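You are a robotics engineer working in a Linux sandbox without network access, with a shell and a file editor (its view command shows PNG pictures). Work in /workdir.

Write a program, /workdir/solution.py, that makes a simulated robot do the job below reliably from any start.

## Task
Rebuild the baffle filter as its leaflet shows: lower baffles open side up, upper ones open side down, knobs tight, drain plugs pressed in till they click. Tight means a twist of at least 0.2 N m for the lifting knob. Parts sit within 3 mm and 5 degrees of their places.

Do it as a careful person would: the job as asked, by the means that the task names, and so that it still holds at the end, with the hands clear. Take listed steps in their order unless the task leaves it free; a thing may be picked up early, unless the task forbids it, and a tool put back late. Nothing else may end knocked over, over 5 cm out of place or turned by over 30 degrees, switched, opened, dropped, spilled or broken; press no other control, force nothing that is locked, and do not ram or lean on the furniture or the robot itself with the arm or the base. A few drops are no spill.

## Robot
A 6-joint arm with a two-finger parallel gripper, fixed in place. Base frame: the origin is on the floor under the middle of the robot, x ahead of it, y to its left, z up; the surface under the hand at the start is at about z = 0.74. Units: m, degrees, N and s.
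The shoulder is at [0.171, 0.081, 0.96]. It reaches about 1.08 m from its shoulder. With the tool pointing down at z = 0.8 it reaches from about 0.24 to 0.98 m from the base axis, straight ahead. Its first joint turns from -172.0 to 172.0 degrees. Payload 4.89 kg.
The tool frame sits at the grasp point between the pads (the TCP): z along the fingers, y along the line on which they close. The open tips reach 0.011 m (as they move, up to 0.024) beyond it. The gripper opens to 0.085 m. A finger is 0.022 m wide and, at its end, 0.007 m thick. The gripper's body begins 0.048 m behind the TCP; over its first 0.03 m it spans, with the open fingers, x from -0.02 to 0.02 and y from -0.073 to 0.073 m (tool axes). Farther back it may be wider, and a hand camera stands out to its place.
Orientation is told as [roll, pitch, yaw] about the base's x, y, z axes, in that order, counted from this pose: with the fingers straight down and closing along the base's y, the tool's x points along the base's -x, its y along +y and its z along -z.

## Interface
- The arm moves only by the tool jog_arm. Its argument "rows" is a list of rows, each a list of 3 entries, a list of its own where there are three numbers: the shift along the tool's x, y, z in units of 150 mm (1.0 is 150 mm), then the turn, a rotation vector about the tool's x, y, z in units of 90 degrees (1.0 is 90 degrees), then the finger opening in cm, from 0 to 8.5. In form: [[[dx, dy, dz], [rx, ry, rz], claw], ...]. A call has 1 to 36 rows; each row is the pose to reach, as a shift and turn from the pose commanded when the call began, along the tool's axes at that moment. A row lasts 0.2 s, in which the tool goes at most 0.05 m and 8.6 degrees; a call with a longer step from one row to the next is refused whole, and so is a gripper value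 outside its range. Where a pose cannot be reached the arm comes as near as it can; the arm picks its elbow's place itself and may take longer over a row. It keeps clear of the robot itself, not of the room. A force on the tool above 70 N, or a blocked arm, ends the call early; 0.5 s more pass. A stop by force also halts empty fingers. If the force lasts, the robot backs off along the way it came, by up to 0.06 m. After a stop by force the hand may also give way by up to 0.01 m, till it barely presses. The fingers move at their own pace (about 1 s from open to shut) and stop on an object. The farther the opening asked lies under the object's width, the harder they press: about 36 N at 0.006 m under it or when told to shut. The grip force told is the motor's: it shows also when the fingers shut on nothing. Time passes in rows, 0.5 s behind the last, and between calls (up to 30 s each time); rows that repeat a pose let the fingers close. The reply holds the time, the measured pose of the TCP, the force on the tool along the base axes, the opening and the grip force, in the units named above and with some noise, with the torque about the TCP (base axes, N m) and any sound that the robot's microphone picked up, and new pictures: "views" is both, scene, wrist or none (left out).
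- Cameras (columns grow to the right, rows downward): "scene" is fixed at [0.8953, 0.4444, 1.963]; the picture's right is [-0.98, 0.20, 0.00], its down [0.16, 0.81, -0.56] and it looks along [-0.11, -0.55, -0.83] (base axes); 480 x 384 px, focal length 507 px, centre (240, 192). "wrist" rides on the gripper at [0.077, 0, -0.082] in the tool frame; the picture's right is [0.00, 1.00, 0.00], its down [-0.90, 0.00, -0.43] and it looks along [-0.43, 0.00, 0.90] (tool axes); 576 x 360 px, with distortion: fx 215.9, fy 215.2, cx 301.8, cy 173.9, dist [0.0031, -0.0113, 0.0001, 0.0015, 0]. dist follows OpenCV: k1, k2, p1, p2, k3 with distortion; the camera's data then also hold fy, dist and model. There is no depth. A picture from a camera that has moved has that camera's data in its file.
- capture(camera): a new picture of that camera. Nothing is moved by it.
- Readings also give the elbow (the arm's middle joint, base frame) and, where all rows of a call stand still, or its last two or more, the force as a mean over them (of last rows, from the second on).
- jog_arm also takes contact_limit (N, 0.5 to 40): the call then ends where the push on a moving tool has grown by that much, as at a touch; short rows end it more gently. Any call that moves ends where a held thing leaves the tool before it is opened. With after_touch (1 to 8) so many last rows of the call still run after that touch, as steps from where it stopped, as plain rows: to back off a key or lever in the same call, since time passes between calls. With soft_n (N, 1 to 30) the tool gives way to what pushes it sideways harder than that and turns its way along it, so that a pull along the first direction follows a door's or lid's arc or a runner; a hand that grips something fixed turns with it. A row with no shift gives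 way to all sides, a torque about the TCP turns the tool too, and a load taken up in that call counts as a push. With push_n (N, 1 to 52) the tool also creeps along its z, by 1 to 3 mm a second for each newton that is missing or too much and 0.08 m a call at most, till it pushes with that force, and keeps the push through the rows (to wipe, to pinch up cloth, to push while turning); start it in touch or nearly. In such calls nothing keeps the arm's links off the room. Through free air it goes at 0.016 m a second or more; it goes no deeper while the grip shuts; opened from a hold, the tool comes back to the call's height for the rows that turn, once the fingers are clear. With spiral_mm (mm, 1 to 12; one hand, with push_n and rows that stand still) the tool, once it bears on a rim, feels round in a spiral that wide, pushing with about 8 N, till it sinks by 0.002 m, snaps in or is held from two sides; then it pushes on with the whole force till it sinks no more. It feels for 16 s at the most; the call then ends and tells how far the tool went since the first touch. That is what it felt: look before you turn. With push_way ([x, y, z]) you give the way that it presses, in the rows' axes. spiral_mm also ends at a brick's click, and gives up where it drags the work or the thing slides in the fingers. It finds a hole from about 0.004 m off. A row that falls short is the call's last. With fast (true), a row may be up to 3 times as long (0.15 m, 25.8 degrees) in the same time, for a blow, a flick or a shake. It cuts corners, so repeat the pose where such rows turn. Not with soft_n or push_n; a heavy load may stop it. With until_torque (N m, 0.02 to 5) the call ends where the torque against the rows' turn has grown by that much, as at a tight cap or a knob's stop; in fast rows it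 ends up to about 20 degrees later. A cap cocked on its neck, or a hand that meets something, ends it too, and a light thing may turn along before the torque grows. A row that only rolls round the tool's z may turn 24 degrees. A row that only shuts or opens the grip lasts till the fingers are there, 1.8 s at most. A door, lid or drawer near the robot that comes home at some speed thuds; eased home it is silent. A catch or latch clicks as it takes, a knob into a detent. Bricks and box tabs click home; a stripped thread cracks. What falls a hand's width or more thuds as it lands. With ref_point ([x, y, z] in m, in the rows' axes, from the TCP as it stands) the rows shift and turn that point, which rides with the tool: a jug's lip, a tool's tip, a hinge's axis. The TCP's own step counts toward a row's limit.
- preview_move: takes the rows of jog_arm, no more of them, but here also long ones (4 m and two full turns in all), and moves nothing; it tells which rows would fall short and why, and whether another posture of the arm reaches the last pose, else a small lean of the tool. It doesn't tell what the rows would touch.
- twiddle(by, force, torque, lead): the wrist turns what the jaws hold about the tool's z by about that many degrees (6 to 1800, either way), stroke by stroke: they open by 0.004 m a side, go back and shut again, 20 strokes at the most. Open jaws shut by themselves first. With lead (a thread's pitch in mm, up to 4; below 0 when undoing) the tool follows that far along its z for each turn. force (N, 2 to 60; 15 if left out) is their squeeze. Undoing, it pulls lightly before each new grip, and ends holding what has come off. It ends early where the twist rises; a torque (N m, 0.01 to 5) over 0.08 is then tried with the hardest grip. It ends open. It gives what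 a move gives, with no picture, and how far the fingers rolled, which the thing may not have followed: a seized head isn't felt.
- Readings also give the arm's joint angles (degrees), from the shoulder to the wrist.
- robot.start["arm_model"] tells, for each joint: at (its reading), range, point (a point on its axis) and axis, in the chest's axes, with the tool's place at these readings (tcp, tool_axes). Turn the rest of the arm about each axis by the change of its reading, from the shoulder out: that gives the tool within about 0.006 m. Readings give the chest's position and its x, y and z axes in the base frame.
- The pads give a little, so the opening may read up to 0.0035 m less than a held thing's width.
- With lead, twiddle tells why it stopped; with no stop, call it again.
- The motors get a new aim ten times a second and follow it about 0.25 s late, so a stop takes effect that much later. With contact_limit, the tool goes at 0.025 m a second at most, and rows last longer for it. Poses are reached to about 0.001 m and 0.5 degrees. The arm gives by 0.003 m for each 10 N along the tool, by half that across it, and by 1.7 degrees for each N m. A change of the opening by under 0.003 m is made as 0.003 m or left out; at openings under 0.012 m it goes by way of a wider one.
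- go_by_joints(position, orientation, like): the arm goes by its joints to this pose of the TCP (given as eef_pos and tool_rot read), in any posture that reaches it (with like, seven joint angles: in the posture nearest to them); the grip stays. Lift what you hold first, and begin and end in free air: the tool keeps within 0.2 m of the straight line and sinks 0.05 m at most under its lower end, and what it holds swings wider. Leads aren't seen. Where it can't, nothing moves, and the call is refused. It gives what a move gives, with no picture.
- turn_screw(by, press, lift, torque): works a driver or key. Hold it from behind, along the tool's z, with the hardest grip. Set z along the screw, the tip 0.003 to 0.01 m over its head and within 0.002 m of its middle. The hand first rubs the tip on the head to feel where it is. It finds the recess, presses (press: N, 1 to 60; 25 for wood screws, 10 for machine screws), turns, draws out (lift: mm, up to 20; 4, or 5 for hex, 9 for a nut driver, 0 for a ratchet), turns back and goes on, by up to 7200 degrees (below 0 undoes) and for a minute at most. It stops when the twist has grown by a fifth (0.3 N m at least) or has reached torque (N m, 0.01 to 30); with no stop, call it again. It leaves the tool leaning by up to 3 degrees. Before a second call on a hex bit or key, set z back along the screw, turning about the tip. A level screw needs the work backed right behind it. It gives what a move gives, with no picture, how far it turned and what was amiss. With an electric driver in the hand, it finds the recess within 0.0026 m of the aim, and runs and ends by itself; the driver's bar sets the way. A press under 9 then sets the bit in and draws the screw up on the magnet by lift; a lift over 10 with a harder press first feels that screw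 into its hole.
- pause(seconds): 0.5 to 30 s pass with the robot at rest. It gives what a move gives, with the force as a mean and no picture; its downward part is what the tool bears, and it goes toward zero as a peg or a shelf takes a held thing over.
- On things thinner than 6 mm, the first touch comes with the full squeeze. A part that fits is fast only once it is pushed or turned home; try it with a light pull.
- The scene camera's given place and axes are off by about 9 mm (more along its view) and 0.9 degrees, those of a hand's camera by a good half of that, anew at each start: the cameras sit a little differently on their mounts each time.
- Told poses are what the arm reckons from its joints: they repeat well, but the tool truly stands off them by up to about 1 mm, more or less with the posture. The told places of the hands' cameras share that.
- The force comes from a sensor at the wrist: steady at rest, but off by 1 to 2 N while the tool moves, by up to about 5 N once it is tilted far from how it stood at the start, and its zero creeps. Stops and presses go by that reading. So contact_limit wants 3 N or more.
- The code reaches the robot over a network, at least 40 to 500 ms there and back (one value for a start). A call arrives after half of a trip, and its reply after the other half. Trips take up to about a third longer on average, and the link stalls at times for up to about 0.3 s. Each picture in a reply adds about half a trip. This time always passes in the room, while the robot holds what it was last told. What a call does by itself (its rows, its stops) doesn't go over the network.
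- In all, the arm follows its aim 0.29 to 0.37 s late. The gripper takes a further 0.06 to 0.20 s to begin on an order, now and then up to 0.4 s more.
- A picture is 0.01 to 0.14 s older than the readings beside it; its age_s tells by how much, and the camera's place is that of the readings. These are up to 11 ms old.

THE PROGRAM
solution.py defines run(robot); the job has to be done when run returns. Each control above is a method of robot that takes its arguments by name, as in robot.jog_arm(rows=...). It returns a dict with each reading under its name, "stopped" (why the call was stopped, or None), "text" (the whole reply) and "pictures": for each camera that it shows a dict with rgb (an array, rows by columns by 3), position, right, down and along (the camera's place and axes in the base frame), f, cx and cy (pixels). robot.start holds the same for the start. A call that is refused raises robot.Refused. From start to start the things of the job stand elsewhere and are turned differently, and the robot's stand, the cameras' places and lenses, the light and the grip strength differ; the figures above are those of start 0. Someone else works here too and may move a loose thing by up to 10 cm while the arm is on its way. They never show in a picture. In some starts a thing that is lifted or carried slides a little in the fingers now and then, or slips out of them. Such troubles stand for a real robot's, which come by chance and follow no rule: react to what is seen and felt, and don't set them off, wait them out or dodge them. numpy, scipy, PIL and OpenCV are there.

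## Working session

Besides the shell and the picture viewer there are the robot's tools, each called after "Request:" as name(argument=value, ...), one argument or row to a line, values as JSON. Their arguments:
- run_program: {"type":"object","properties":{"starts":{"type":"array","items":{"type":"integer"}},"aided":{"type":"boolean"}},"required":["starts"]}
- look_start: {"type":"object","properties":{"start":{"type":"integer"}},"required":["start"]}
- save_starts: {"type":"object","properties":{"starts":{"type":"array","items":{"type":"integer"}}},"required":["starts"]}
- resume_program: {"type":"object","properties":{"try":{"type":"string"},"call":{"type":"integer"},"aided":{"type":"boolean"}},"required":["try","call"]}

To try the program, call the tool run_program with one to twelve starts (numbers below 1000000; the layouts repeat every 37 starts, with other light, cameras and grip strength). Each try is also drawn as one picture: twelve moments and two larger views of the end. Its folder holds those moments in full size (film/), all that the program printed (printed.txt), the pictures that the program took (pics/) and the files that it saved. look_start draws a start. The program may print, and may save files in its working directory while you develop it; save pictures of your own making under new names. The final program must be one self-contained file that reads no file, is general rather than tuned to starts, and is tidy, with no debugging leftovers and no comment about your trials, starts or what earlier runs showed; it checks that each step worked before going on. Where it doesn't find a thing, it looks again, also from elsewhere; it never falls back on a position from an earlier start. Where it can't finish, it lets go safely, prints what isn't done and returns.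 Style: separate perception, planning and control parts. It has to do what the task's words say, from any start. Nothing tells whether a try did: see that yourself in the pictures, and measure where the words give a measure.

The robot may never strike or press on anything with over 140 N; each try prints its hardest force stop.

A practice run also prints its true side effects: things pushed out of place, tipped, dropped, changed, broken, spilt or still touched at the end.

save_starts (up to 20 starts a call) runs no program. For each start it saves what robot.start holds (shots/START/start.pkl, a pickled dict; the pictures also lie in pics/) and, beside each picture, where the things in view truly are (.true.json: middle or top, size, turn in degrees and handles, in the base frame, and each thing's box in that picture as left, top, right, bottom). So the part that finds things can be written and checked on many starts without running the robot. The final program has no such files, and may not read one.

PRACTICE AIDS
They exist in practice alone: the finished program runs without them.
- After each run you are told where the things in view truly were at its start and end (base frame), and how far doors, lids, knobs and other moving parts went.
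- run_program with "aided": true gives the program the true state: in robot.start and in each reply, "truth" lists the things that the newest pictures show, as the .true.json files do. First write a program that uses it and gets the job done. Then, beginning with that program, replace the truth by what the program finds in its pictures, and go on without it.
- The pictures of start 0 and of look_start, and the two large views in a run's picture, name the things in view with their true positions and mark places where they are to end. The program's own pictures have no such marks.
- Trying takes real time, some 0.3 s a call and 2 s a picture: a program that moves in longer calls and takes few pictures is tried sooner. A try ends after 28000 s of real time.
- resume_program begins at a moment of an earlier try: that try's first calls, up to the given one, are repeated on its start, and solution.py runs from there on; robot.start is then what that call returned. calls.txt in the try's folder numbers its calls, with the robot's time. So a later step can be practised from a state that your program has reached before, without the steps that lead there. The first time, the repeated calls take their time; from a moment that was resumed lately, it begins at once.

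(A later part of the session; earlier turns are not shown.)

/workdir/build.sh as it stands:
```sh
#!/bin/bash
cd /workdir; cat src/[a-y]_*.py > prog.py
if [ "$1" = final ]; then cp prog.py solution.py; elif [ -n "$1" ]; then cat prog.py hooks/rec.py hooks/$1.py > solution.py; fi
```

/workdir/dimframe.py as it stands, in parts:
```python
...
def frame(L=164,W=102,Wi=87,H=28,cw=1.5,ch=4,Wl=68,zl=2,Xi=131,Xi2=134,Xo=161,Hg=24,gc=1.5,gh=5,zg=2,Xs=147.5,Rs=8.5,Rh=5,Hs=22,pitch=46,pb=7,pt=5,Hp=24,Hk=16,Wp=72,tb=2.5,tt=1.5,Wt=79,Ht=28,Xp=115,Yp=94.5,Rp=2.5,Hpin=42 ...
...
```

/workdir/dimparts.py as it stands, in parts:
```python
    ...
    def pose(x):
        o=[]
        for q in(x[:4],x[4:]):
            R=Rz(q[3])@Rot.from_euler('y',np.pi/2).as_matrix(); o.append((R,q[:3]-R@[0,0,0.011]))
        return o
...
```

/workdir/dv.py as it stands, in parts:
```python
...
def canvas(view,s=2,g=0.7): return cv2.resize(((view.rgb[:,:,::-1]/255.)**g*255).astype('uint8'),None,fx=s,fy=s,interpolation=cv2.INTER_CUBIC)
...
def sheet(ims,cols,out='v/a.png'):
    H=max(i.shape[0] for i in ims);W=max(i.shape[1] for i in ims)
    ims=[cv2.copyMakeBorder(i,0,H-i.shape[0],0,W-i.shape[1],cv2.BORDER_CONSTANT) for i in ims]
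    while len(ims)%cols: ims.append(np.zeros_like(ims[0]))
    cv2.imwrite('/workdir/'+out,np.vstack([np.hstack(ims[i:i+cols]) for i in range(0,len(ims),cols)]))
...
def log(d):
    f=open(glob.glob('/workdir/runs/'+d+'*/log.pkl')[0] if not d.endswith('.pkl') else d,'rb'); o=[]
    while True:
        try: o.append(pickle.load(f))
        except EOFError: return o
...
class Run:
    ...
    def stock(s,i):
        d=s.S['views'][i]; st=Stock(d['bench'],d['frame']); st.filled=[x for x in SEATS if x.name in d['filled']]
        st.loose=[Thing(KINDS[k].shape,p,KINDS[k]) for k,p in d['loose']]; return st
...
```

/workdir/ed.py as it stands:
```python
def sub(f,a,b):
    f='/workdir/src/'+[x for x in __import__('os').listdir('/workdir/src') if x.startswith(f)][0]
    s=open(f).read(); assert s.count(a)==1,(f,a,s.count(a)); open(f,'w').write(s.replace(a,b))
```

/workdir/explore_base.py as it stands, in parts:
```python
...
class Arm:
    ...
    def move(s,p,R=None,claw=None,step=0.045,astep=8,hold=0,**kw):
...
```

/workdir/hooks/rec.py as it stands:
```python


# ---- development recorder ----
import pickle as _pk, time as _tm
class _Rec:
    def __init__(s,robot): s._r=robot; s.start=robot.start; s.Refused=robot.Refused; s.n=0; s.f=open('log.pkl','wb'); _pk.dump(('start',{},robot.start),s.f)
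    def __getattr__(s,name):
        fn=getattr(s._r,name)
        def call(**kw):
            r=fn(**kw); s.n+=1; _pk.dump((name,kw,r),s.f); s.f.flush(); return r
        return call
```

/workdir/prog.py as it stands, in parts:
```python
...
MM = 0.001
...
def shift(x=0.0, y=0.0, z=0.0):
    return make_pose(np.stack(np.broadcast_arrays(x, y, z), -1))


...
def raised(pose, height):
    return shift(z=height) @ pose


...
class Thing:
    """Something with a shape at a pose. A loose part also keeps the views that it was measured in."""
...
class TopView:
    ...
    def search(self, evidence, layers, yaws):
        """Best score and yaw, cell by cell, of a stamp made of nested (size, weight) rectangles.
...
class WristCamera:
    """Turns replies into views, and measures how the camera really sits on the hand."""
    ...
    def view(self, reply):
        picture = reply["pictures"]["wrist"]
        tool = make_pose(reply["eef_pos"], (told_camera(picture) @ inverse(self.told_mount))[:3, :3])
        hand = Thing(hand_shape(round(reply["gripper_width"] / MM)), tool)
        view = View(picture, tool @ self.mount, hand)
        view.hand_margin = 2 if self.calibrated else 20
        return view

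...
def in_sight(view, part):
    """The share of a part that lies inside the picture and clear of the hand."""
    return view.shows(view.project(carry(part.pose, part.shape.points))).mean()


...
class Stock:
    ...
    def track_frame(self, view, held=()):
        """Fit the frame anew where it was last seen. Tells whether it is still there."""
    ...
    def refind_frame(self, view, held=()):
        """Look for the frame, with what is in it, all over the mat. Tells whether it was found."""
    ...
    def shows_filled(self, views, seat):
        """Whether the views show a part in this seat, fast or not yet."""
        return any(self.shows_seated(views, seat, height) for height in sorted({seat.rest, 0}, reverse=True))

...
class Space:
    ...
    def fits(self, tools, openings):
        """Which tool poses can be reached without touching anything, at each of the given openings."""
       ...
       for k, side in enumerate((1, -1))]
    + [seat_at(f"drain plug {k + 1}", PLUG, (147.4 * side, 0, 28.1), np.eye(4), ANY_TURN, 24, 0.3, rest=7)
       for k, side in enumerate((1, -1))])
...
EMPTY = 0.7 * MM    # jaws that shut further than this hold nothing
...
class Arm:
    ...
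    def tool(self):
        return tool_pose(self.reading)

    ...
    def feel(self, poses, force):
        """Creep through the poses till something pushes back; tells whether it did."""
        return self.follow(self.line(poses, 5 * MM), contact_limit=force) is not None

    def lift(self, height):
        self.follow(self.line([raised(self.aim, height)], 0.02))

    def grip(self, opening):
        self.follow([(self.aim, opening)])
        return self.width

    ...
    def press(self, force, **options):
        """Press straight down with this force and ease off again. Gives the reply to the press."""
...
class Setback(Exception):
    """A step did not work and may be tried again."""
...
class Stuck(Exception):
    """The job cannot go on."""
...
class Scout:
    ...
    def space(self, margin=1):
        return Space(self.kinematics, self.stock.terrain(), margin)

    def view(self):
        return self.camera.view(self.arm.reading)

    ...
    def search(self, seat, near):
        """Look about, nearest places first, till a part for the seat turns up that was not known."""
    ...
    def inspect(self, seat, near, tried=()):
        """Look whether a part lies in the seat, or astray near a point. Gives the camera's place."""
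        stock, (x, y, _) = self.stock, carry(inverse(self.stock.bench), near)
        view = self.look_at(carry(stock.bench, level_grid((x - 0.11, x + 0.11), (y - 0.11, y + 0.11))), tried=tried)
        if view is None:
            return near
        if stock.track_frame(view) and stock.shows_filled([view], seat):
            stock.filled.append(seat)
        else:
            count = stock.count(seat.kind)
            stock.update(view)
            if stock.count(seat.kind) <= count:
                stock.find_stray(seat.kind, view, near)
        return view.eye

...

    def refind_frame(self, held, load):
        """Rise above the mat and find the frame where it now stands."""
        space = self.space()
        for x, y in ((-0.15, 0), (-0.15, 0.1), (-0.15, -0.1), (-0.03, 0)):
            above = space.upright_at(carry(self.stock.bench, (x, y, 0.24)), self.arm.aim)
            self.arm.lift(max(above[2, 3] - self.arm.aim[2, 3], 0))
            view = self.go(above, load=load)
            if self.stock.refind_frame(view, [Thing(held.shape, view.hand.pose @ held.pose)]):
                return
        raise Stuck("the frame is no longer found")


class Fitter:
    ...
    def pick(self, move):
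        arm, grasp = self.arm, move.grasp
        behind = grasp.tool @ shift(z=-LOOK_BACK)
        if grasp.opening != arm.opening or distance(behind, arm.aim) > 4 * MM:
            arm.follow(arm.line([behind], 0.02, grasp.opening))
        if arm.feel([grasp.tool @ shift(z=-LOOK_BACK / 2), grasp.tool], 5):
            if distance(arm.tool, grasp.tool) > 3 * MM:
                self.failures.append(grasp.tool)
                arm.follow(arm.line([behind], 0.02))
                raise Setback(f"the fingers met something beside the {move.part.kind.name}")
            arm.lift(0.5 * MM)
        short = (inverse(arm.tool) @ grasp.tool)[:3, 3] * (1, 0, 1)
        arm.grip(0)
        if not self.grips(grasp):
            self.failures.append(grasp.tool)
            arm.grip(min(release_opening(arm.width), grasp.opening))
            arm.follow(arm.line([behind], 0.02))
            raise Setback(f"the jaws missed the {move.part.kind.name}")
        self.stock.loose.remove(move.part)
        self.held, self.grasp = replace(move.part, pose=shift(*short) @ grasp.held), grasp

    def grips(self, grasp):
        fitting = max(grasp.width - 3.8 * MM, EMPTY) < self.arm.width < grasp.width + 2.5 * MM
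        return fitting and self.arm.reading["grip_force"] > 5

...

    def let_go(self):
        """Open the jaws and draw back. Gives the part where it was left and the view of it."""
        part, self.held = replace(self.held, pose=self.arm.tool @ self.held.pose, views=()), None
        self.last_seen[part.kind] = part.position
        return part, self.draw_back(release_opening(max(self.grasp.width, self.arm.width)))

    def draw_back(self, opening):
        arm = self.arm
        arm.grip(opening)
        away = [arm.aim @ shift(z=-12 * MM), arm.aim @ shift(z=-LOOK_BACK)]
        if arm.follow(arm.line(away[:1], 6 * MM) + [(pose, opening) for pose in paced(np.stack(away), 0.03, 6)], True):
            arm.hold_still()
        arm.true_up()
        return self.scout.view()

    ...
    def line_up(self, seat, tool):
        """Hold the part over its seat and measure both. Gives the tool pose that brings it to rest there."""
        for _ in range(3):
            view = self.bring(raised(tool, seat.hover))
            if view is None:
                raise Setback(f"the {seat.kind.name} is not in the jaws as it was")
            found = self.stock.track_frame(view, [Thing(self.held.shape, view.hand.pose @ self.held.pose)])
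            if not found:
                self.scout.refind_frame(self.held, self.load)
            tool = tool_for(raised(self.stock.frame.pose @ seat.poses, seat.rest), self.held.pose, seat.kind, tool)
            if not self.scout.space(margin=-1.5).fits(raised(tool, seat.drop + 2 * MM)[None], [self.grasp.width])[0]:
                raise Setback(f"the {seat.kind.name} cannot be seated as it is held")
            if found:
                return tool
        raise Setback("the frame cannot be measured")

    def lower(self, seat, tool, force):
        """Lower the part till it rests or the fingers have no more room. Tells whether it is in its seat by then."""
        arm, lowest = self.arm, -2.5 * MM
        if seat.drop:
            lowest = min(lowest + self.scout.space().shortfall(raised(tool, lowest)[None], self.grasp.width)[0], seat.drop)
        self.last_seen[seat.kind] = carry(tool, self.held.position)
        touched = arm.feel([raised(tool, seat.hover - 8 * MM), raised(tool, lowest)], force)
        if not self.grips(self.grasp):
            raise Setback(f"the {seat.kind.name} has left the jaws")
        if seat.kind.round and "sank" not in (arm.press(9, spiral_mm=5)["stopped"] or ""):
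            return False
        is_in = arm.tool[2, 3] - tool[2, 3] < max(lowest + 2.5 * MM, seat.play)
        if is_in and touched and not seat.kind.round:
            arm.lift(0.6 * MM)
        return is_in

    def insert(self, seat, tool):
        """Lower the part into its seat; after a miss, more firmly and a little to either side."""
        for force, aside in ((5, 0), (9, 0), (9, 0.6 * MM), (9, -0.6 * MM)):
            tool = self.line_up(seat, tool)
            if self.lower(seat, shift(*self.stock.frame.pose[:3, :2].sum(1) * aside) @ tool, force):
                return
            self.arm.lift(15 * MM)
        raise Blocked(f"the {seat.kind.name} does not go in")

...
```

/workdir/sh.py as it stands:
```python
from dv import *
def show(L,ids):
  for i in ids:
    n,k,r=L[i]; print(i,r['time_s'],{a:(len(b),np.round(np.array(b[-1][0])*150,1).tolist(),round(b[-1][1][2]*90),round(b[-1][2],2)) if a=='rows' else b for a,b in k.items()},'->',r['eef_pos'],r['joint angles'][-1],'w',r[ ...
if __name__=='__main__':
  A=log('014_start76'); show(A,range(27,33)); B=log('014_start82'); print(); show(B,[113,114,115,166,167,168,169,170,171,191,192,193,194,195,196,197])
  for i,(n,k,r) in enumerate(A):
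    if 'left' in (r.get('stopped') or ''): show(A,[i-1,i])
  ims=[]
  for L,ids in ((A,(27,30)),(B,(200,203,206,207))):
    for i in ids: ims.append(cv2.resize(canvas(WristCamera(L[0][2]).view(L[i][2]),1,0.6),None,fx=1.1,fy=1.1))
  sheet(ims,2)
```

```bash
cd /workdir; for s in 91 80; do echo == $s; head -1 runs/018_start$s/trace.txt | grep -o "frame.*"; grep "frame" runs/018_start$s/trace.txt | grep -v survey | awk '{split($5,a,","); if (a[1]*a[1]+a[2]*a[2]>2 || $3!="True") print}' | cut -c1-120; done; echo; grep -v "frame True" runs/018_start91/trace.txt | awk -F/ '$1>=205' | cut -c1-170
```

```text
== 91
frame [540.4, -407.0, 749.9] 45.04 in bench [-65.3, 0.7, -0.0]
232/628 frame False d 0,0,0 r 0,0,0 [0.28 0.34]
233/630 frame False d 0,0,0 r 0,0,0 [0.23 0.3 ]
235/634 frame False d 0,0,0 r 0,0,0 [0.32 0.33]
253/745 frame False d 0,0,0 r 0,0,0 [0.32 0.4 ]
265/836 frame False d 0,0,0 r 0,0,0 [0.33 0.35]
268/862 frame False d 0,0,0 r 0,0,0 [0.33 0.38]
== 80
frame [575.8, -370.8, 749.9] 45.04 in bench [-65.6, 0.7, -0.1]
181/538 frame False d 0,0,0 r 0,0,0 [0.31 0.38]
258/784 frame True d -1.2,1.4,0 r 0,0,-0.6 [0.4  0.57]

215/561 tighten True -0.01* -0.00* 0.08 0.12 0.10 0.18 0.14 0.16 0.21 0.22 0.23 0.25 0.31 0.36
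217/565 shows_seated True d 0,0.3,1.0 r -0.1,-0.3,0 e0.75 c0.91
219/576 approach drain plug 1 drain [365, -500, 758]/91 lean 60>31 w16+7 cost 7.0
220/584 feel False left 0.2,0.6,0.2 F 3.0,2.0,1.9
221/586 pick w 15.3 d 0.4,0,0.3 r 0,0,0
222/589 measure_held d -0.4,0,-0.3 r 0,0.2,0 s0.58
223/591 feel True left -0.3,0.4,-2.9 F 0.1,-0.9,1.4
225/610 press 9  z 797.5
225/610 lower False 1.3,-1.7,-2.7
227/613 measure_held d 0,0,0 r 0,10.6,0 s0.73
228/615 feel False left 0.4,0.1,-2.8 F 1.1,0.3,7.0
229/620 press 9 : it sank and bears again, or is held from two sides; the comma z 796.0
229/620 lower True -1.2,0.7,-1.1
231/625 jog stopped in row 7: the held thing left the tool; the commanded pose is now the measured one
232/628 frame False d 0,0,0 r 0,0,0 [0.28 0.34]
232/628 shows_seated False d 0.4,-0.1,1.6 r 0.9,0.1,0 e0.55 c0.00
232/628 shows_seated False d -0.2,0,-0.3 r 0.4,0.2,0 e0.45 c0.00
233/630 frame False d 0,0,0 r 0,0,0 [0.23 0.3 ]
233/630 place RAISED Setback the drain plug is not seen in its seat
235/634 frame False d 0,0,0 r 0,0,0 [0.32 0.33]
235/634 find_stray near [641.4, -302.6, 784.3] drain [598, -289, 779]/133
235/634 inspect drain [231, -707, 758]/90 drain [598, -289, 779]/133
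236/646 approach drain plug 1 drain [595, -288, 772]/151 STAGE lean 24>37 w16+16 cost 5.0
238/660 feel True left 1.9,3.4,-8.1 F 0.7,-1.2,2.9
239/661 pick RAISED Setback the fingers met something beside the drain plug
244/699 approach drain plug 1 drain [595, -287, 772]/148 STAGE lean 36>22 w16+16 cost 5.3
246/714 feel True left 3.0,5.2,-8.9 F 2.3,-0.5,2.6
247/715 pick RAISED Setback the fingers met something beside the drain plug
251/734 approach RAISED Setback the drain plug is not as it was seen
253/745 frame False d 0,0,0 r 0,0,0 [0.32 0.4 ]
253/745 find_stray near [595.0, -287.4, 771.9] drain [597, -286, 779]/133
253/745 inspect drain [231, -707, 758]/90 drain [597, -286, 779]/133
257/796 approach drain plug 1 drain [596, -288, 770]/151 STAGE lean 24>37 w16+7 cost 6.9
259/815 feel True left 3.4,3.5,-11.4 F 0.7,-0.6,1.6
260/816 pick RAISED Setback the fingers met something beside the drain plug
263/825 approach RAISED Setback the drain plug is not as it was seen
265/836 frame False d 0,0,0 r 0,0,0 [0.33 0.35]
265/836 find_stray near [596.1, -288.1, 769.5] drain [596, -287, 780]/150
265/836 inspect drain [231, -707, 758]/90 drain [596, -287, 780]/150
266/852 approach RAISED Setback the drain plug is not as it was seen
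268/862 frame False d 0,0,0 r 0,0,0 [0.33 0.38]
268/862 find_stray near [596.1, -286.7, 779.9] drain [597, -287, 777]/133
268/862 inspect drain [231, -707, 758]/90 drain [597, -287, 777]/133
271/893 approach drain plug 1 drain [597, -288, 772]/131 STAGE lean 36>5 w16+7 cost 7.8
273/905 feel False left 0,0.2,-0.3 F 1.3,-1.0,1.3
276/910 pick RAISED Setback the jaws missed the drain plug
280/940 approach drain plug 1 drain [598, -287, 772]/135 STAGE lean 24>21 w16+10 cost 8.8
281/952 feel False left -0.2,0.5,0.3 F 0.9,-1.2,1.2
284/958 pick RAISED Setback the jaws missed the drain plug
285/959 end
```

View /workdir/runs/018_start91/film.png

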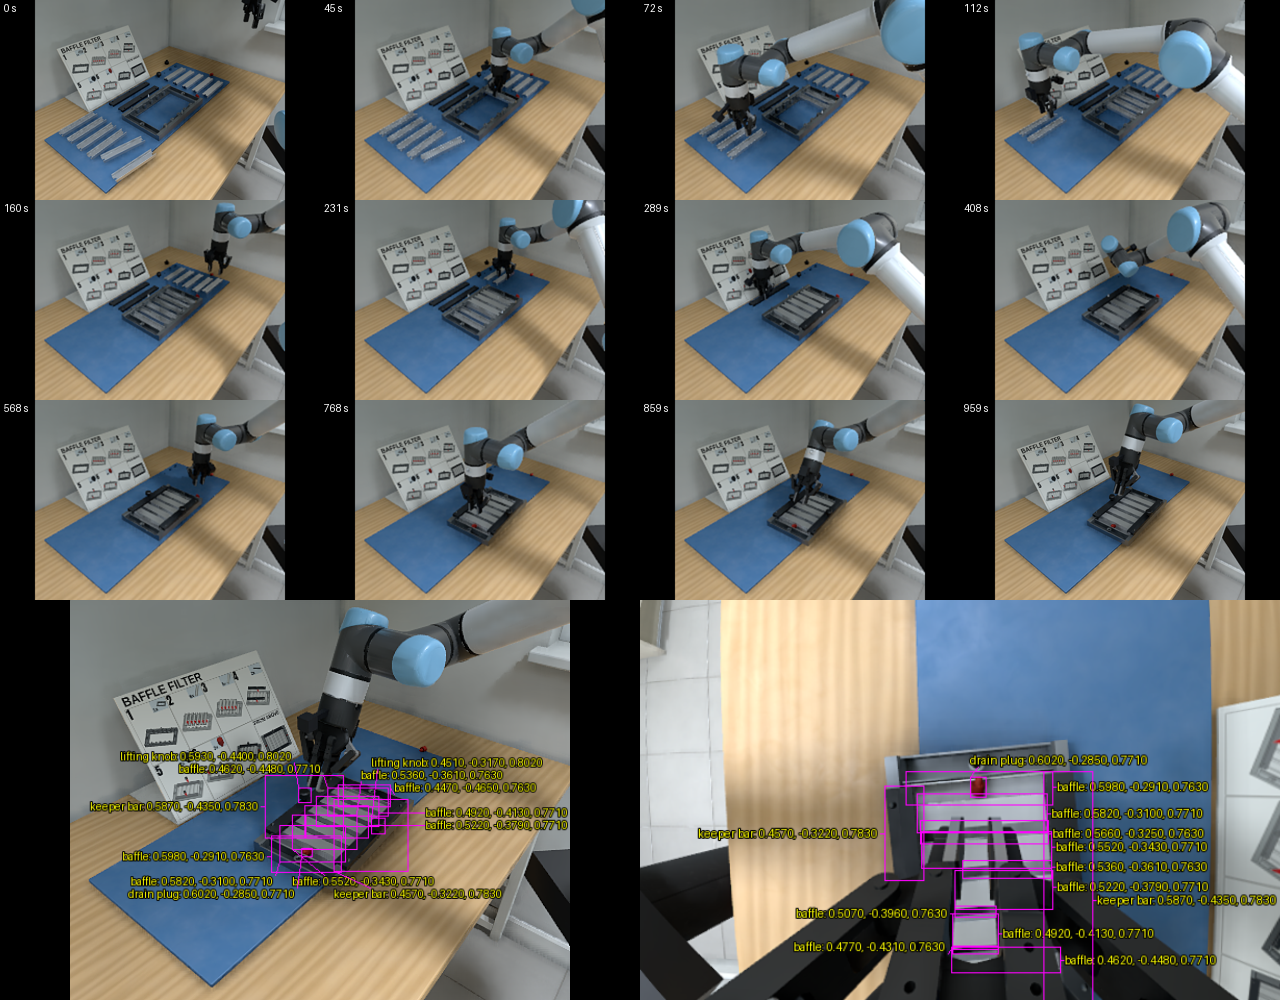

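```bash
cd /workdir; export OMP_NUM_THREADS=1 OPENBLAS_NUM_THREADS=1; cat > t.py <<'E'
from sh import *
A=log('018_start91'); show(A,range(222,233))
for i in (225,229,231): print(A[i][2]['text'][:600])
ims=[cv2.resize(canvas(WristCamera(A[0][2]).view(A[i][2]),1,0.7),None,fx=1.5,fy=1.5) for i in (222,227,232,233)]
sheet(ims,2)
E
python3 t.py | cut -c1-420; grep -v "frame True" runs/018_start80/trace.txt | awk -F/ '$1>=160 && $1<=200' | cut -c1-170
```

```text
222 588.6 {'rows': (11, [112.3, 317.5, 91.8], -30, 0.0), 'fast': True, 'views': 'wrist'} -> [0.633, -0.2914, 0.8241] 6.9 w 0.0153 44.5 F [-0.1, -1.0, 0.8] T [0.14, -0.01, 0.04] None 
223 591.1 {'rows': (6, [12.8, 0.1, 23.1], 0, 0.0), 'contact_limit': 5} -> [0.6341, -0.2924, 0.8006] 6.9 w 0.0156 45.1 F [0.1, -0.9, 1.4] T [0.14, 0.03, 0.04] None stopped in row 6: the force on the tool changed by as much as was asked; the commanded pose now lies on the row's line, as far along as the tool got
224 608.4 {'rows': (14, [0.0, 0.0, 0.0], 0, 0.0), 'push_n': 9, 'push_way': [0.5120428648705715, -0.0, 0.8589598969306643], 'spiral_mm': 5} -> [0.6356, -0.2937, 0.7974] 3.9 w 0.0156 45.1 F [14.4, 5.4, 6.5] T [0.2, -0.37, 0.16] None 
225 610.3 {'rows': (6, [0.0, 0.0, 0.0], 0, 0.0), 'push_n': 1, 'push_way': [0.5120428648705715, -0.0, 0.8589598969306643]} -> [0.6351, -0.2937, 0.7975] 3.9 w 0.0156 45.5 F [13.4, 4.9, 0.6] T [0.21, -0.35, 0.14] None 
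226 611.2 {'rows': (1, [-7.9, -0.4, -12.7], 0, 0.0)} -> [0.6303, -0.2963, 0.8121] 3.8 w 0.0156 45.0 F [0.2, -0.3, 0.6] T [0.07, 0.02, 0.01] None 
227 612.8 {'rows': (4, [-4.4, 0.1, -11.1], 3, 0.0), 'fast': True, 'views': 'wrist'} -> [0.6299, -0.2942, 0.8243] 6.8 w 0.0156 44.3 F [0.2, -0.4, 1.0] T [0.1, 0.07, 0.0] None 
228 615.2 {'rows': (7, [17.6, 2.6, 24.0], 0, 0.0), 'contact_limit': 9} -> [0.6296, -0.2902, 0.7974] 6.5 w 0.0156 44.7 F [1.1, 0.3, 7.0] T [0.16, 0.02, 0.05] None 
229 620.5 {'rows': (14, [0.0, 0.0, 0.0], 0, 0.0), 'push_n': 9, 'push_way': [0.6652303546543609, -0.0, 0.7466381822853912], 'spiral_mm': 5} -> [0.6288, -0.2894, 0.796] 7.6 w 0.0156 45.2 F [-0.6, 0.7, 1.9] T [0.11, 0.02, -0.02] None stopped in row 14: it sank and bears again, or is held from two sides; the commanded pose is now the measured one
230 623.5 {'rows': (1, [0.0, 0.0, -0.0], 0, 2.28)} -> [0.6291, -0.2898, 0.7953] 7.7 w 0.0269 3.7 F [-1.4, 0.5, -1.4] T [0.17, -0.1, 0.1] None 
231 625.4 {'rows': (7, [0.0, 0.0, -65.0], 0, 2.28), 'views': 'wrist'} -> [0.5985, -0.2583, 0.8453] 8.1 w 0.0211 0.0 F [0.3, -0.5, 1.8] T [0.17, 0.1, 0.01] None stopped in row 7: the held thing left the tool; the commanded pose is now the measured one
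232 627.7 {'rows': (3, [0.0, 0.0, -0.0], 0, 2.28), 'views': 'wrist'} -> [0.5986, -0.2581, 0.8445] 8.1 w 0.0211 0.1 F [0.1, -0.7, 1.2] T [0.14, 0.04, 0.05] None 
time_s: 610.3
eef_pos: [0.6351, -0.2937, 0.7975]
tool_rot: [-1.7, -31.9, -42.1]
force: [13.4, 4.9, 0.6]
mean force: [13.61, 4.77, 1.87]
torque: [0.21, -0.35, 0.14]
gripper_width: 0.0156
grip_force: 45.5
joint angles: [-37.5, 36.2, 0.0, 117.8, 185.8, 94.1, 3.9]
elbow: [0.2639, -0.1471, 1.303]
joints allow a turn about the tool's z of: [170.0, -170.0]
chest position: [0.0003, 0.0001, 0.9598]
chest axes: [[1.0, 0.0, -0.0003], [0.0, 1.0, -0.0001], [0.0003, 0.0001, 1.0]]
time_s: 620.5
eef_pos: [0.6288, -0.2894, 0.796]
tool_rot: [0.7, -42.6, -47.0]
force: [-0.6, 0.7, 1.9]
mean force: [0.64, 0.25, 8.96]
torque: [0.11, 0.02, -0.02]
gripper_width: 0.0156
grip_force: 45.2
joint angles: [-36.7, 40.8, 0.0, 122.0, 205.0, 96.3, 7.6]
elbow: [0.287, -0.16, 1.2818]
joints allow a turn about the tool's z of: [160.0, -180.0]
the tool went since the first touch: [-0.0007, 0.0008, -0.0013]
chest position: [-0.0001, 0.0001, 0.9598]
chest axes: [[1.0, 0.0, 0.0], [0.0, 1.0, 0.0], [0.0, 0.0, 1.0]]
stopped in row 14: it sank and bears again, or is held from two sides; the commande
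time_s: 625.4
eef_pos: [0.5985, -0.2583, 0.8453]
tool_rot: [0.8, -42.4, -46.8]
force: [0.3, -0.5, 1.8]
mean force: [-0.33, -0.48, -1.81]
torque: [0.17, 0.1, 0.01]
gripper_width: 0.0211
grip_force: 0.0
joint angles: [-35.9, 30.8, 0.0, 129.1, 201.8, 96.5, 8.1]
elbow: [0.2401, -0.1219, 1.3251]
joints allow a turn about the tool's z of: [160.0, -180.0]
chest position: [-0.0001, 0.0001, 0.9598]
chest axes: [[1.0, 0.0001, 0.0001], [-0.0001, 1.0, -0.0001], [-0.0001, 0.0001, 1.0]]
stopped in row 7: the held thing left the tool; the commanded pose is now the measured one
160/460 feel True left 0.1,0.3,-4.5 F -0.4,-0.4,0.5
166/479 approach knob 2 knob[340, -584, 763]/90 STAGE lean 48>42 w27+16 cost 4.7
167/486 feel False left 0.9,-0.1,0.3 F -0.9,-3.1,2.0
168/487 pick w 28.1 d -0.4,0,-0.9 r 0,0,0
169/490 measure_held d 0.1,0,0.1 r 0,-1.7,0 s0.36
170/493 feel True left 0,-0.6,-4.4 F 0.9,1.6,0.2
173/503 approach knob 2 knob[339, -587, 767]/0 lean 0>0 w27+16 cost 0.1
174/509 feel False left -0.3,0.4,0.2 F 0.5,-0.9,0.4
175/510 pick w 27.5 d 0.4,0,-0.2 r 0,0,0
176/513 measure_held d 0,0,0 r 0,0.2,0 s0.77
177/515 feel True left 0.2,0.3,-2.7 F -0.3,-0.1,0.6
179/535 press 9  z 829.5
179/535 lower False -0.3,-0.2,-1.0
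181/538 measure_held d -0.4,0,-0.3 r 0,-1.8,0 s0.67
181/538 frame False d 0,0,0 r 0,0,0 [0.31 0.38]
182/540 jog heard thud
186/550 measure_held d -2.9,0,-2.4 r 0,0,0 s0.49
186/550 insert RAISED Setback the knob is not in the jaws as it was
186/550 place RAISED Setback the knob is not in the jaws as it was
189/554 shows_seated True d -0.3,0.2,-0.1 r -0.1,0.1,0 e0.56 c0.99
189/554 inspect 
191/559 feel False left 0.2,-0.4,-0.7 F 0,-0.2,0.4
```

View /workdir/v/a.png

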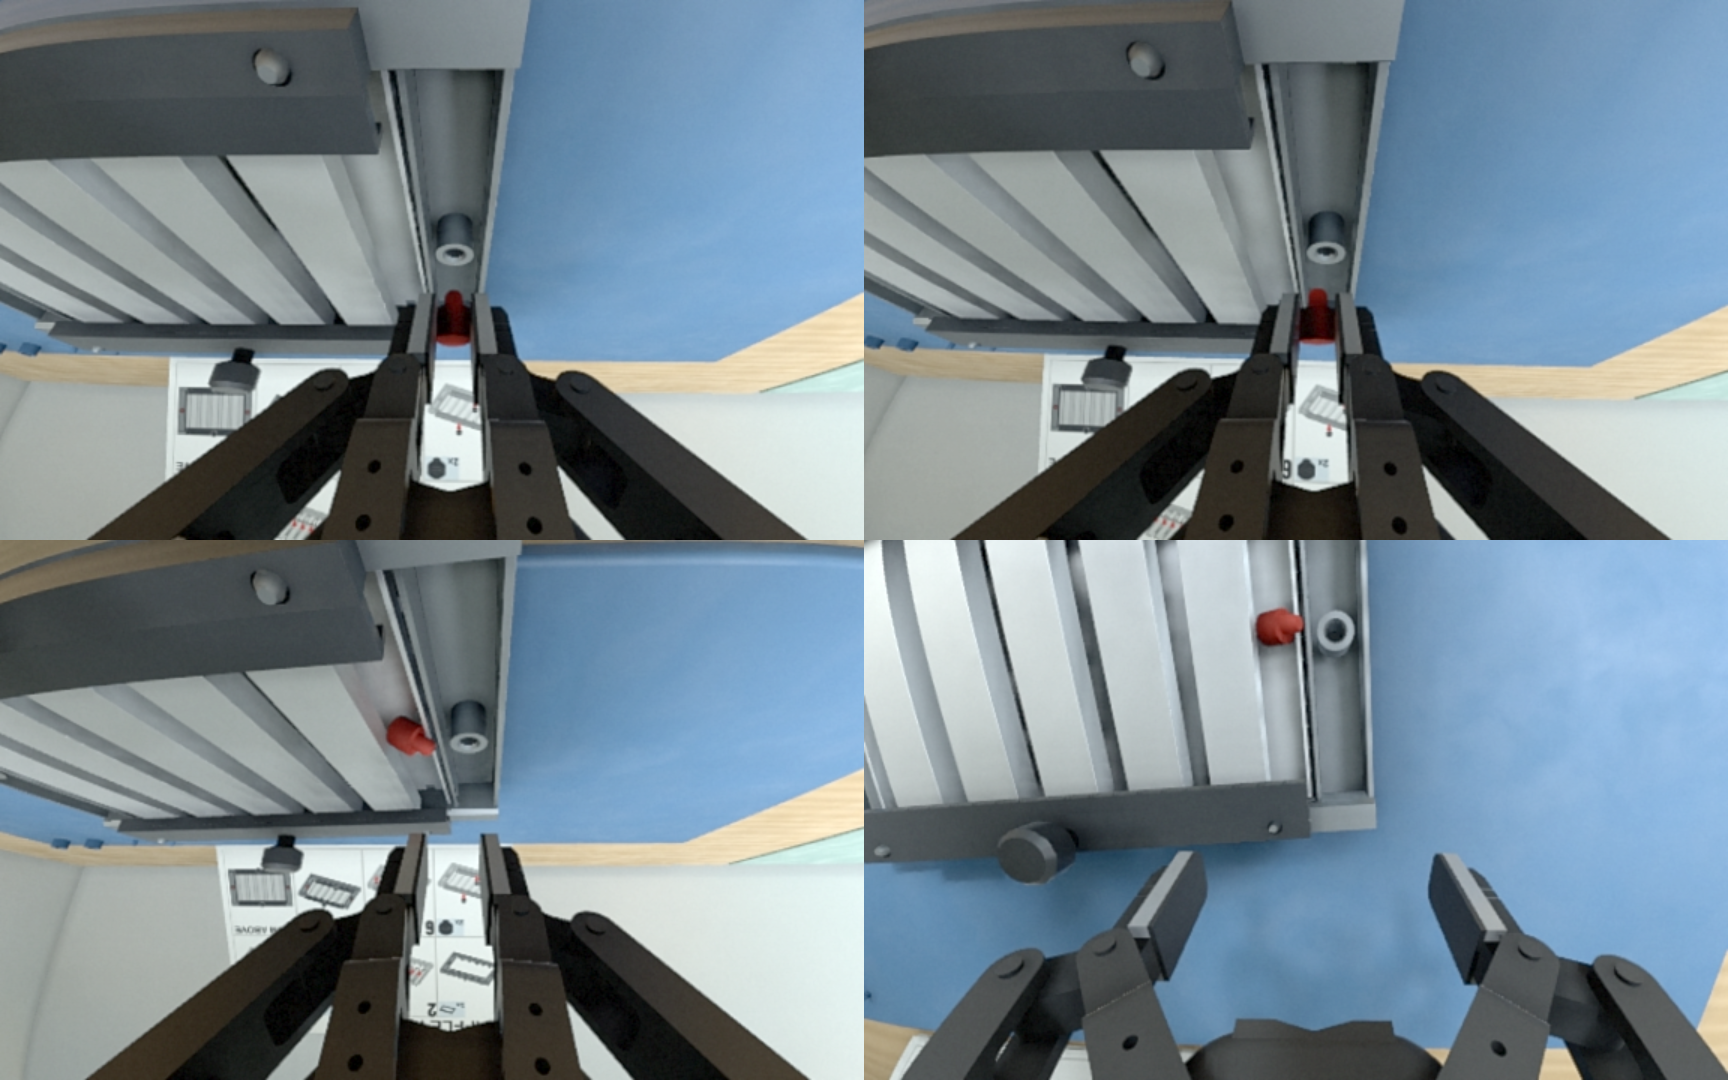

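```bash
cd /workdir; export OMP_NUM_THREADS=1 OPENBLAS_NUM_THREADS=1; cat hooks/plug.py | head -30; python3 - <<'E'
import glob,re
for f in sorted(glob.glob('runs/01[4-9]*/trace.txt')):
    L=[l.rstrip() for l in open(f) if 'frame True' not in l]; app=''
    for i,l in enumerate(L):
        if ' approach ' in l and 'RAISED' not in l: app=l
        if ' press 9 ' in l:
            fe=[x for x in L[max(i-3,0):i] if ' feel ' in x][-1]; lo=[x for x in L[i:i+3] if ' lower ' in x]
            z=-2.5-float(fe.split('left ')[1].split()[0].split(',')[2]); dt=int(l.split()[0].split('/')[1])-int(fe.split()[0].split('/')[1])
            print(f[5:17],app.split()[2],re.search(r'lean \S+',app).group(),f'touch {z:.1f}',fe.split()[2],'sank' in l,'snap' if 'snap' in L[i-1] else '',f'{dt}s',lo[0].split('lower ')[1] if lo else '')
E
cat > t.py <<'E'
from sh import *
A=log('018_start80'); show(A,range(177,190))
import glob
print('releases with grip force')
for d in sorted(glob.glob('runs/01[4-9]*')):
    L=log(d[5:]); o=[]
    for i in range(2,len(L)):
        n,k,r=L[i]
        if n=='jog_arm' and len(k['rows'])==1 and k['rows'][0][2]>0 and L[i-1][2]['grip_force']>5 and abs(np.array(k['rows'][0][0])).max()<1e-6: o.append((r['grip_force'],round(r['gripper_width']*1000-k['rows'][0][2]*10,1),i))
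    print(d[5:],len(o),'force',sorted(o)[-2:],'width',np.percentile([x[1] for x in o],[0,50,100]))
E
python3 t.py | cut -c1-330
```

```text
def run(robot):
    robot=_Rec(robot); sc=Scout(robot); sc.survey(); f=Fitter(sc); arm=sc.arm
    _j=Arm.jog
    def jog(s,rows,**k):
        t=s.reading['time_s']; r=_j(s,rows,**k)
        if 'push_n' in k: print(robot.n,f"{r['time_s']-t:.1f}s",k['push_n'],'P',np.round((s.tool[:3,3]-AIM[0][:3,3])*1000,1),r['tool_rot'],'F',r['force'],r['gripper_width'],'|',r['text'].split('chest axes')[1][60:].replace('\n',' | ')[:420])
        return r
    Arm.jog=jog; AIM=[None]
    for seat,trials in zip(SEATS[-2:],([((3.5,0),9),((0,-3.5),9),((0,0),40)],[((-2.5,2.5),40)])):
        for _ in range(4):
            mv=f.approach(f.choose(seat),seat); f.pick(mv)
            if mv.seat is not None: break
            f.set_down(mv)
        tool=mv.tool
        for (x,y),force in trials:
            h=f.held.pose; tool=f.line_up(seat,tool); AIM[0]=tool; aim=shift(x*MM,y*MM)@tool
            print(robot.n,'held change',np.round((f.held.pose-h)[:3,3]*1000,1),round(float(turn_between(h,f.held.pose)),1),'lean',angle_between(tool[:3,2],-UP).round(),'shortfall at seat',sc.space().shortfall(raised(tool,-seat.rest)[None],f.grasp.width)*1000)
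            arm.feel([raised(aim,seat.hover-8*MM),raised(aim,-2.5*MM)],4)
            print('touch',np.round((arm.tool[:3,3]-tool[:3,3])*1000,1))
            print('click',arm.press(force,spiral_mm=5))
            if force<20: arm.follow(arm.line([raised(arm.aim,15*MM)],8*MM))
        part,view=f.let_go(); print('seated',sc.stock.shows_seated(view,seat)); sc.stock.filled.append(seat)
014_start82/ knob lean 0>1 touch 3.7 True False  9s True -0.2,-0.9,-0.2
015_start113 knob lean 0>1 touch 0.8 True True  6s True -0.2,-0.3,0.7
016_start39/ knob lean 0>0 touch 1.0 True True  5s True 0,0,0.9
016_start39/ knob lean 0>1 touch 5.3 True True  5s True 0.1,-0.1,0.5
016_start96/ knob lean 0>0 touch 1.0 True True  5s True 0.3,0.1,1.0
016_start96/ knob lean 0>0 touch 0.5 True True  5s True -0.4,0.5,0.5
016_start96/ drain lean 60>31 touch -0.2 True True  8s True -1.9,0,-1.7
016_start96/ drain lean 60>31 touch -1.3 True True  7s True -0.6,0.4,-2.4
017_start100 knob lean 0>0 touch 0.2 True True  5s True 0.2,-0.3,0.2
017_start100 knob lean 1>0 touch 0.6 True True  6s True -0.2,0.1,0.5
017_start100 drain lean 60>30 touch 2.2 True True  7s True -0.1,-0.3,-1.5
017_start100 drain lean 60>31 touch -0.7 False True  7s True 0,0,-2.1
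017_start75/ knob lean 0>0 touch 0.5 True True  5s True -0.2,-0.2,0.4
017_start75/ knob lean 1>1 touch 0.7 True True  7s True -0.4,0.2,0.6
017_start75/ drain lean 57>32 touch -0.6 True True snap 14s True -2.6,1.2,-5.1
017_start75/ drain lean 57>33 touch -0.9 True True  6s True -0.2,0,-1.0
017_start85/ knob lean 1>0 touch 5.4 True True  6s True 0,0,0.3
017_start85/ knob lean 0>0 touch 0.9 True True  6s True 0.3,-0.3,0.8
017_start85/ drain lean 57>33 touch -1.1 False True  6s True 0.2,-1.1,-1.5
017_start85/ drain lean 60>32 touch 1.6 True True  7s True -0.9,1.2,-2.2
018_start104 knob lean 0>0 touch 0.6 True True  5s True 0,-0.2,0.5
018_start104 knob lean 0>0 touch 0.2 True True  6s True 0,0.3,0.1
018_start104 drain lean 60>32 touch -0.4 True True  6s True -3.1,1.4,-1.4
018_start104 drain lean 57>32 touch -0.5 False True  6s True -0.4,0.5,-1.0
018_start77/ knob lean 0>0 touch 0.7 True True  5s True 0.4,-0.1,0.6
018_start77/ knob lean 0>0 touch 0.6 True True  6s True 0.3,0.1,0.3
018_start77/ drain lean 60>31 touch -0.3 True False  19s False 1.4,-1.7,-1.8
018_start77/ drain lean 60>31 touch -0.2 False True  7s True -0.1,-0.4,-2.3
018_start77/ drain lean 60>32 touch -0.9 False True  6s True -0.4,0.1,-2.9
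018_start80/ knob lean 0>1 touch 0.7 True True  6s True -0.5,0.3,0.7
018_start80/ knob lean 0>0 touch 0.2 True False  20s False -0.3,-0.2,-1.0
018_start80/ drain lean 57>32 touch -0.6 True True  6s True -1.4,-0.3,-0.6
018_start80/ drain lean 57>31 touch -0.1 True False  19s False 1.3,0.3,-3.3
018_start80/ drain lean 57>31 touch -0.8 False True  6s True 0.4,1.0,-2.7
018_start91/ knob lean 0>1 touch 1.4 True True  6s True 0.1,0.1,1.4
018_start91/ knob lean 0>0 touch 4.8 True True  3s True -0.8,0.5,-0.6
018_start91/ drain lean 60>31 touch 0.4 True False  19s False 1.3,-1.7,-2.7
018_start91/ drain lean 60>31 touch 0.3 False True  5s True -1.2,0.7,-1.1
177 515.4 {'rows': (5, [-0.3, -0.7, 20.5], 0, 0.0), 'contact_limit': 5} -> [0.6423, -0.4373, 0.8307] -44.3 w 0.0275 26.9 F [-0.3, -0.1, 0.6] T [0.02, -0.06, -0.02] None stopped in row 5: the force on the tool changed by as much as was asked; the commanded pose now lies on the row's line, as far along as the tool got
178 532.8 {'rows': (14, [0.0, 0.0, 0.0], 0, 0.0), 'push_n': 9, 'push_way': [-0.008726535498373936, -0.0017452619091421206, 0.9999604000354535], 'spiral_mm': 5} -> [0.6422, -0.4372, 0.8295] -47.0 w 0.0273 27.2 F [-5.7, 0.9, 10.7] T [-0.02, -0.06, -0.03] None 
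179 534.9 {'rows': (6, [0.0, 0.0, 0.0], 0, 0.0), 'push_n': 1, 'push_way': [-0.008726535498373936, -0.0017452619091421206, 0.9999604000354535]} -> [0.6422, -0.4372, 0.8295] -47.1 w 0.0273 26.7 F [-3.4, -0.5, 0.6] T [-0.11, -0.03, 0.0] None 
180 535.9 {'rows': (1, [-0.0, 0.1, -15.0], 0, 0.0)} -> [0.6413, -0.4355, 0.8357] -46.9 w 0.0273 26.6 F [-3.8, 0.8, -15.5] T [-0.4, -0.08, -0.03] None 
181 537.7 {'rows': (5, [-0.3, 0.2, -4.0], 3, 0.0), 'fast': True, 'views': 'wrist'} -> [0.642, -0.4356, 0.8458] -43.9 w 0.0273 26.9 F [-4.4, 1.5, -16.8] T [-0.37, -0.08, -0.01] None 
182 540.4 {'rows': (8, [1.3, -1.5, -143.6], 0, 0.0)} -> [0.643, -0.4388, 0.9924] -44.2 w 0.0 16.5 F [0.1, -0.5, -0.4] T [0.06, 0.02, -0.03] thud stopped in row 8: the held thing left the tool; the commanded pose is now the measured one
183 542.5 {'rows': (6, [134.6, 119.5, 3.8], 1, 0.0), 'fast': True, 'views': 'wrist'} -> [0.5156, -0.3115, 0.9897] -44.0 w 0.0 16.6 F [0.0, -0.7, 0.2] T [0.09, 0.0, 0.0] None 
184 544.3 {'rows': (1, [-0.0, 0.0, -0.2], 0, 0.0)} -> [0.5156, -0.3114, 0.9898] -44.0 w 0.0 16.2 F [0.2, -0.8, 0.3] T [0.11, 0.02, -0.02] None 
185 545.9 {'rows': (4, [-64.7, 76.0, 0.1], -10, 0.0), 'fast': True, 'views': 'wrist'} -> [0.5863, -0.2404, 0.9901] -43.6 w 0.0 16.7 F [-0.6, -0.9, 0.0] T [0.12, -0.09, -0.03] None 
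186 549.6 {'rows': (10, [-105.0, -285.7, 141.8], 9, 0.0), 'fast': True, 'views': 'wrist'} -> [0.7194, -0.515, 0.8486] -43.9 w 0.0 16.6 F [-0.6, -0.2, 0.1] T [0.02, -0.08, -0.01] None 
187 551.0 {'rows': (2, [1.0, -0.0, -30.0], 0, 0.0)} -> [0.7191, -0.5146, 0.8782] -43.9 w 0.0 16.6 F [0.0, -0.2, -0.3] T [0.01, -0.01, -0.01] None 
188 552.0 {'rows': (1, [-0.0, -0.0, 0.0], 0, 0.0)} -> [0.7191, -0.5146, 0.878] -43.9 w 0.0 16.2 F [-0.2, -0.4, 0.0] T [0.04, -0.05, -0.02] None 
189 553.8 {'rows': (4, [0.9, 53.7, -14.4], -3, 8.5), 'fast': True, 'views': 'wrist'} -> [0.7226, -0.4601, 0.8927] -37.3 w 0.0853 0.1 F [-0.4, -2.0, 1.1] T [0.25, -0.09, -0.19] None 
releases with grip force
014_start76 9 force [(0.1, -0.3, 172), (0.1, -0.1, 184)] width [-0.3 -0.3 -0.1]
014_start82 27 force [(0.2, 0.3, 142), (0.2, 0.5, 168)] width [-0.3  0.2  0.5]
015_start113 17 force [(0.2, -0.1, 160), (0.2, 0.0, 54)] width [-0.4  0.   0.5]
016_start39 23 force [(0.2, -0.3, 89), (0.2, 0.0, 156)] width [-0.3 -0.3  0.5]
016_start71 5 force [(0.1, 0.2, 22), (0.2, -0.1, 46)] width [-0.1  0.2  0.2]
016_start96 26 force [(0.1, 0.4, 236), (0.2, 0.1, 215)] width [-0.5  0.   0.6]
017_start100 25 force [(0.1, 0.4, 53), (0.2, -0.3, 110)] width [-0.6 -0.3  0.4]
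017_start75 24 force [(0.2, -0.2, 86), (0.2, 0.2, 111)] width [-0.3  0.   0.6]
017_start85 24 force [(0.1, 0.8, 168), (0.2, -0.3, 225)] width [-0.4 -0.1  0.8]
018_start104 23 force [(0.1, 0.3, 162), (0.1, 0.5, 133)] width [-0.3  0.1  0.5]
018_start77 23 force [(0.2, 0.4, 239), (0.3, -0.1, 22)] width [-0.4 -0.1  0.4]
018_start80 24 force [(0.1, 0.2, 110), (0.2, 0.1, 34)] width [-0.5  0.1  0.6]
018_start91 24 force [(0.2, 0.5, 121), (3.7, 4.1, 230)] width [-0.3 -0.1  4.1]
```

```bash
cd /workdir; export OMP_NUM_THREADS=1 OPENBLAS_NUM_THREADS=1; cat > t.py <<'E'
from ed import sub
sub('h_','ANY_TURN, 24, 0.3, rest=7)','ANY_TURN, 25, 2.3, rest=5.5)')
sub('t_','''        if stock.track_frame(view) and stock.shows_filled([view], seat):''','''        if not stock.track_frame(view) and in_sight(view, stock.frame) > 0.25:
            self.refind_frame()
        if stock.track_frame(view) and stock.shows_filled([view], seat):''')
sub('t_','''    def refind_frame(self, held, load):
        """Rise above the mat and find the frame where it now stands."""''','''    def refind_frame(self, held=(), load=()):
        """Rise above the mat and look for the frame, which may have been moved."""''')
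sub('t_','''            if self.stock.refind_frame(view, [Thing(held.shape, view.hand.pose @ held.pose)]):
                return
        raise Stuck("the frame is no longer found")
''','''            if self.stock.refind_frame(view, [Thing(part.shape, view.hand.pose @ part.pose) for part in held]):
                return
''')
sub('t_','self.scout.refind_frame(self.held, self.load)','self.scout.refind_frame([self.held], self.load)')
sub('t_','''            if not self.scout.space(margin=-1.5).fits(raised(tool, seat.drop + 2 * MM)[None], [self.grasp.width])[0]:
''','''            released = tool if seat.kind.round else raised(tool, seat.drop + 3.5 * MM)
            if not self.scout.space(margin=0).fits(released[None], [self.grasp.width])[0]:
''')
sub('t_','''        if seat.kind.round and "sank" not in (arm.press(9, spiral_mm=5)["stopped"] or ""):
            return False
''','''        if seat.kind.round:
            on_rim = arm.tool[2, 3] - tool[2, 3] > seat.play
            arm.press(9, **({"spiral_mm": 5} if on_rim else {}))
''')
sub('t_','''            if self.lower(seat, shift(*self.stock.frame.pose[:3, :2].sum(1) * aside) @ tool, force):
                return
            self.arm.lift(15 * MM)
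''','''            beside = shift(*self.stock.frame.pose[:3, :2].sum(1) * aside) @ tool
            if self.lower(seat, beside, force) or not self.lift_out():
                return
''')
sub('t_','''    def let_go(self):''','''    def lift_out(self):
        """Lift the part a little with a light pull. Tells whether it came; if it is held fast the hand goes back."""
        start = self.arm.aim
        fast = self.arm.feel([raised(start, 15 * MM)], 8) and self.grips(self.grasp)
        if fast:
            self.arm.feel([start], 12)
        return not fast

    def let_go(self):''')
sub('t_','''        arm = self.arm
        arm.grip(opening)
        away =''','''        """Open the jaws, wider if something stays caught between them, and back away. Gives the view from there."""
        arm = self.arm
        for opening in opening + np.array([0, 6, 12]) * MM:
            arm.grip(opening)
            if arm.reading["grip_force"] < 1.5:
                break
            arm.feel([raised(arm.aim, 3 * MM)], 8)
        away =''')
sub('t_','''        arm = self.arm
        arm.lift(0.03)
        if self.held is not None and arm.grip(0) < EMPTY:''','''        arm = self.arm
        if self.held is not None and not self.lift_out():
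            self.let_go()
        arm.lift(0.02)
        if self.held is not None and arm.grip(0) < EMPTY:''')
sub('t_','''        self.held, self.grasp = replace(move.part, pose=shift(*short) @ grasp.held), grasp
''','''        self.held, self.grasp = replace(move.part, pose=shift(*short) @ grasp.held), grasp
        if move.part is self.stock.stray and not self.lift_out():
            raise Setback(f"the {move.part.kind.name} is stuck where it lies")
''')
E
python3 t.py; ./build.sh; cat tp.py | head -40; grep -v "frame True" runs/018_start77/trace.txt | awk -F/ '$1>=52 && $1<=72' | cut -c1-170
```

```text
from dv import *
def one(s):
    st=true_stock(s); r=load(f'shots/{s}/start.pkl'); kin=Kinematics(r); here=tool_pose(r); o=f'{s}: '; t0=time.time(); tm=0
    for seat in SEATS:
        for k in range(5):
            up=(st.frame.pose@seat.poses[0])[2,2]
            parts=[p for p in st.loose if p.kind is seat.kind and (p.kind.round or p.pose[2,2]*up>0)]
            if not parts: o+='-'; break
            t1=time.time(); pl=Planner(kin,st,here); m=next_move(kin,st,here,(),parts,seat); tm=max(tm,time.time()-t1)
            if m is None: o+=f' NONE({seat.name}) '; st.loose.remove(parts[0]); break
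            g=m.grasp; lean=angle_between(g.tool[:3,2],-UP)
            if pl.crowded.route(here,g.tool@shift(z=-LOOK_BACK),g.opening) is None: o+=' NOROUTE1 '
            load_=[carry(g.held,m.part.shape.points[::5])]
            if pl.without(m.part).route(raised(g.tool,.02),raised(m.tool,.03),g.width,load_) is None: o+=' NOROUTE2 '
            odd=lean>13 or g.width<.005 or m.seat is None or g.opening-g.width<.015
            o+=(f" {seat.kind.name[:2] if seat.kind is not KNOB else 'KN'}[{'S ' if m.seat is None else ''}{lean:.0f}>{angle_between(m.tool[:3,2],-UP):.0f} w{g.width*1000:.0f}+{(g.opening-g.width)*1000:.0f}] " if odd else '.')
            here=raised(m.tool,.06); m.part.pose=m.tool@g.held
            if m.seat is not None:
                m.part.pose[2,3]=(st.frame.pose@seat.poses[0])[2,3]; st.loose.remove(m.part); st.filled.append(seat); break
        else: o+=' LOOP '
    return o.replace('  ',' ')+f' {time.time()-t0:.0f}s max {tm:.1f}'
if __name__=='__main__':
    from multiprocessing import Pool
    cv2.setNumThreads(1)
    for l in Pool(2).imap(one,[int(a) for a in sys.argv[1:]] or range(37)): print(l)
52/166 feel True left -0.3,0.1,-2.4 F 0.1,-0.3,0.3
53/167 lower True 0.3,-0.1,-0.1
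55/170 shows_seated False d -0.4,-0.2,2.1 r 0.1,-3.9,-0.5 e0.65 c0.99
56/172 shows_seated False d -0.4,-0.3,2.8 r 1.2,-2.8,-0.2 e0.67 c1.00
56/172 place RAISED Setback the baffle is not seen in its seat
58/176 shows_seated True d -0.5,0.2,0.9 r -0.7,-4.5,-0.2 e0.64 c0.99
58/176 inspect baffle[423, -643, 757]/180 baffle[466, -686, 757]/180 baffle[381, -601, 757]/180 baffle[339, -559, 757]/180 baffle[509, -729, 757]/180
59/179 approach upper baffle 1 baffle[339, -558, 757]/180 lean 0>0 w30+16 cost 0.6
60/185 feel False left -0.3,0.3,-0.3 F -0.1,-0.4,0.3
61/187 pick w 30.0 d 0,0,0.3 r 0,0,0
62/190 measure_held d 0.2,0,0 r 0,-0.3,0 s0.82
63/193 feel True left 0,0.3,-2.6 F 0.2,0,0.9
64/194 lower True 0.3,-0.2,1.0
66/198 shows_seated True d -0.3,0,0.5 r -0.1,-0.1,-0.2 e0.92 c1.00
67/201 approach upper baffle 2 baffle[382, -601, 757]/180 lean 0>0 w30+16 cost 0.6
68/207 feel False left 0.1,0,-0.4 F 0,0.1,-0.2
71/212 pick RAISED Setback the jaws missed the baffle
```

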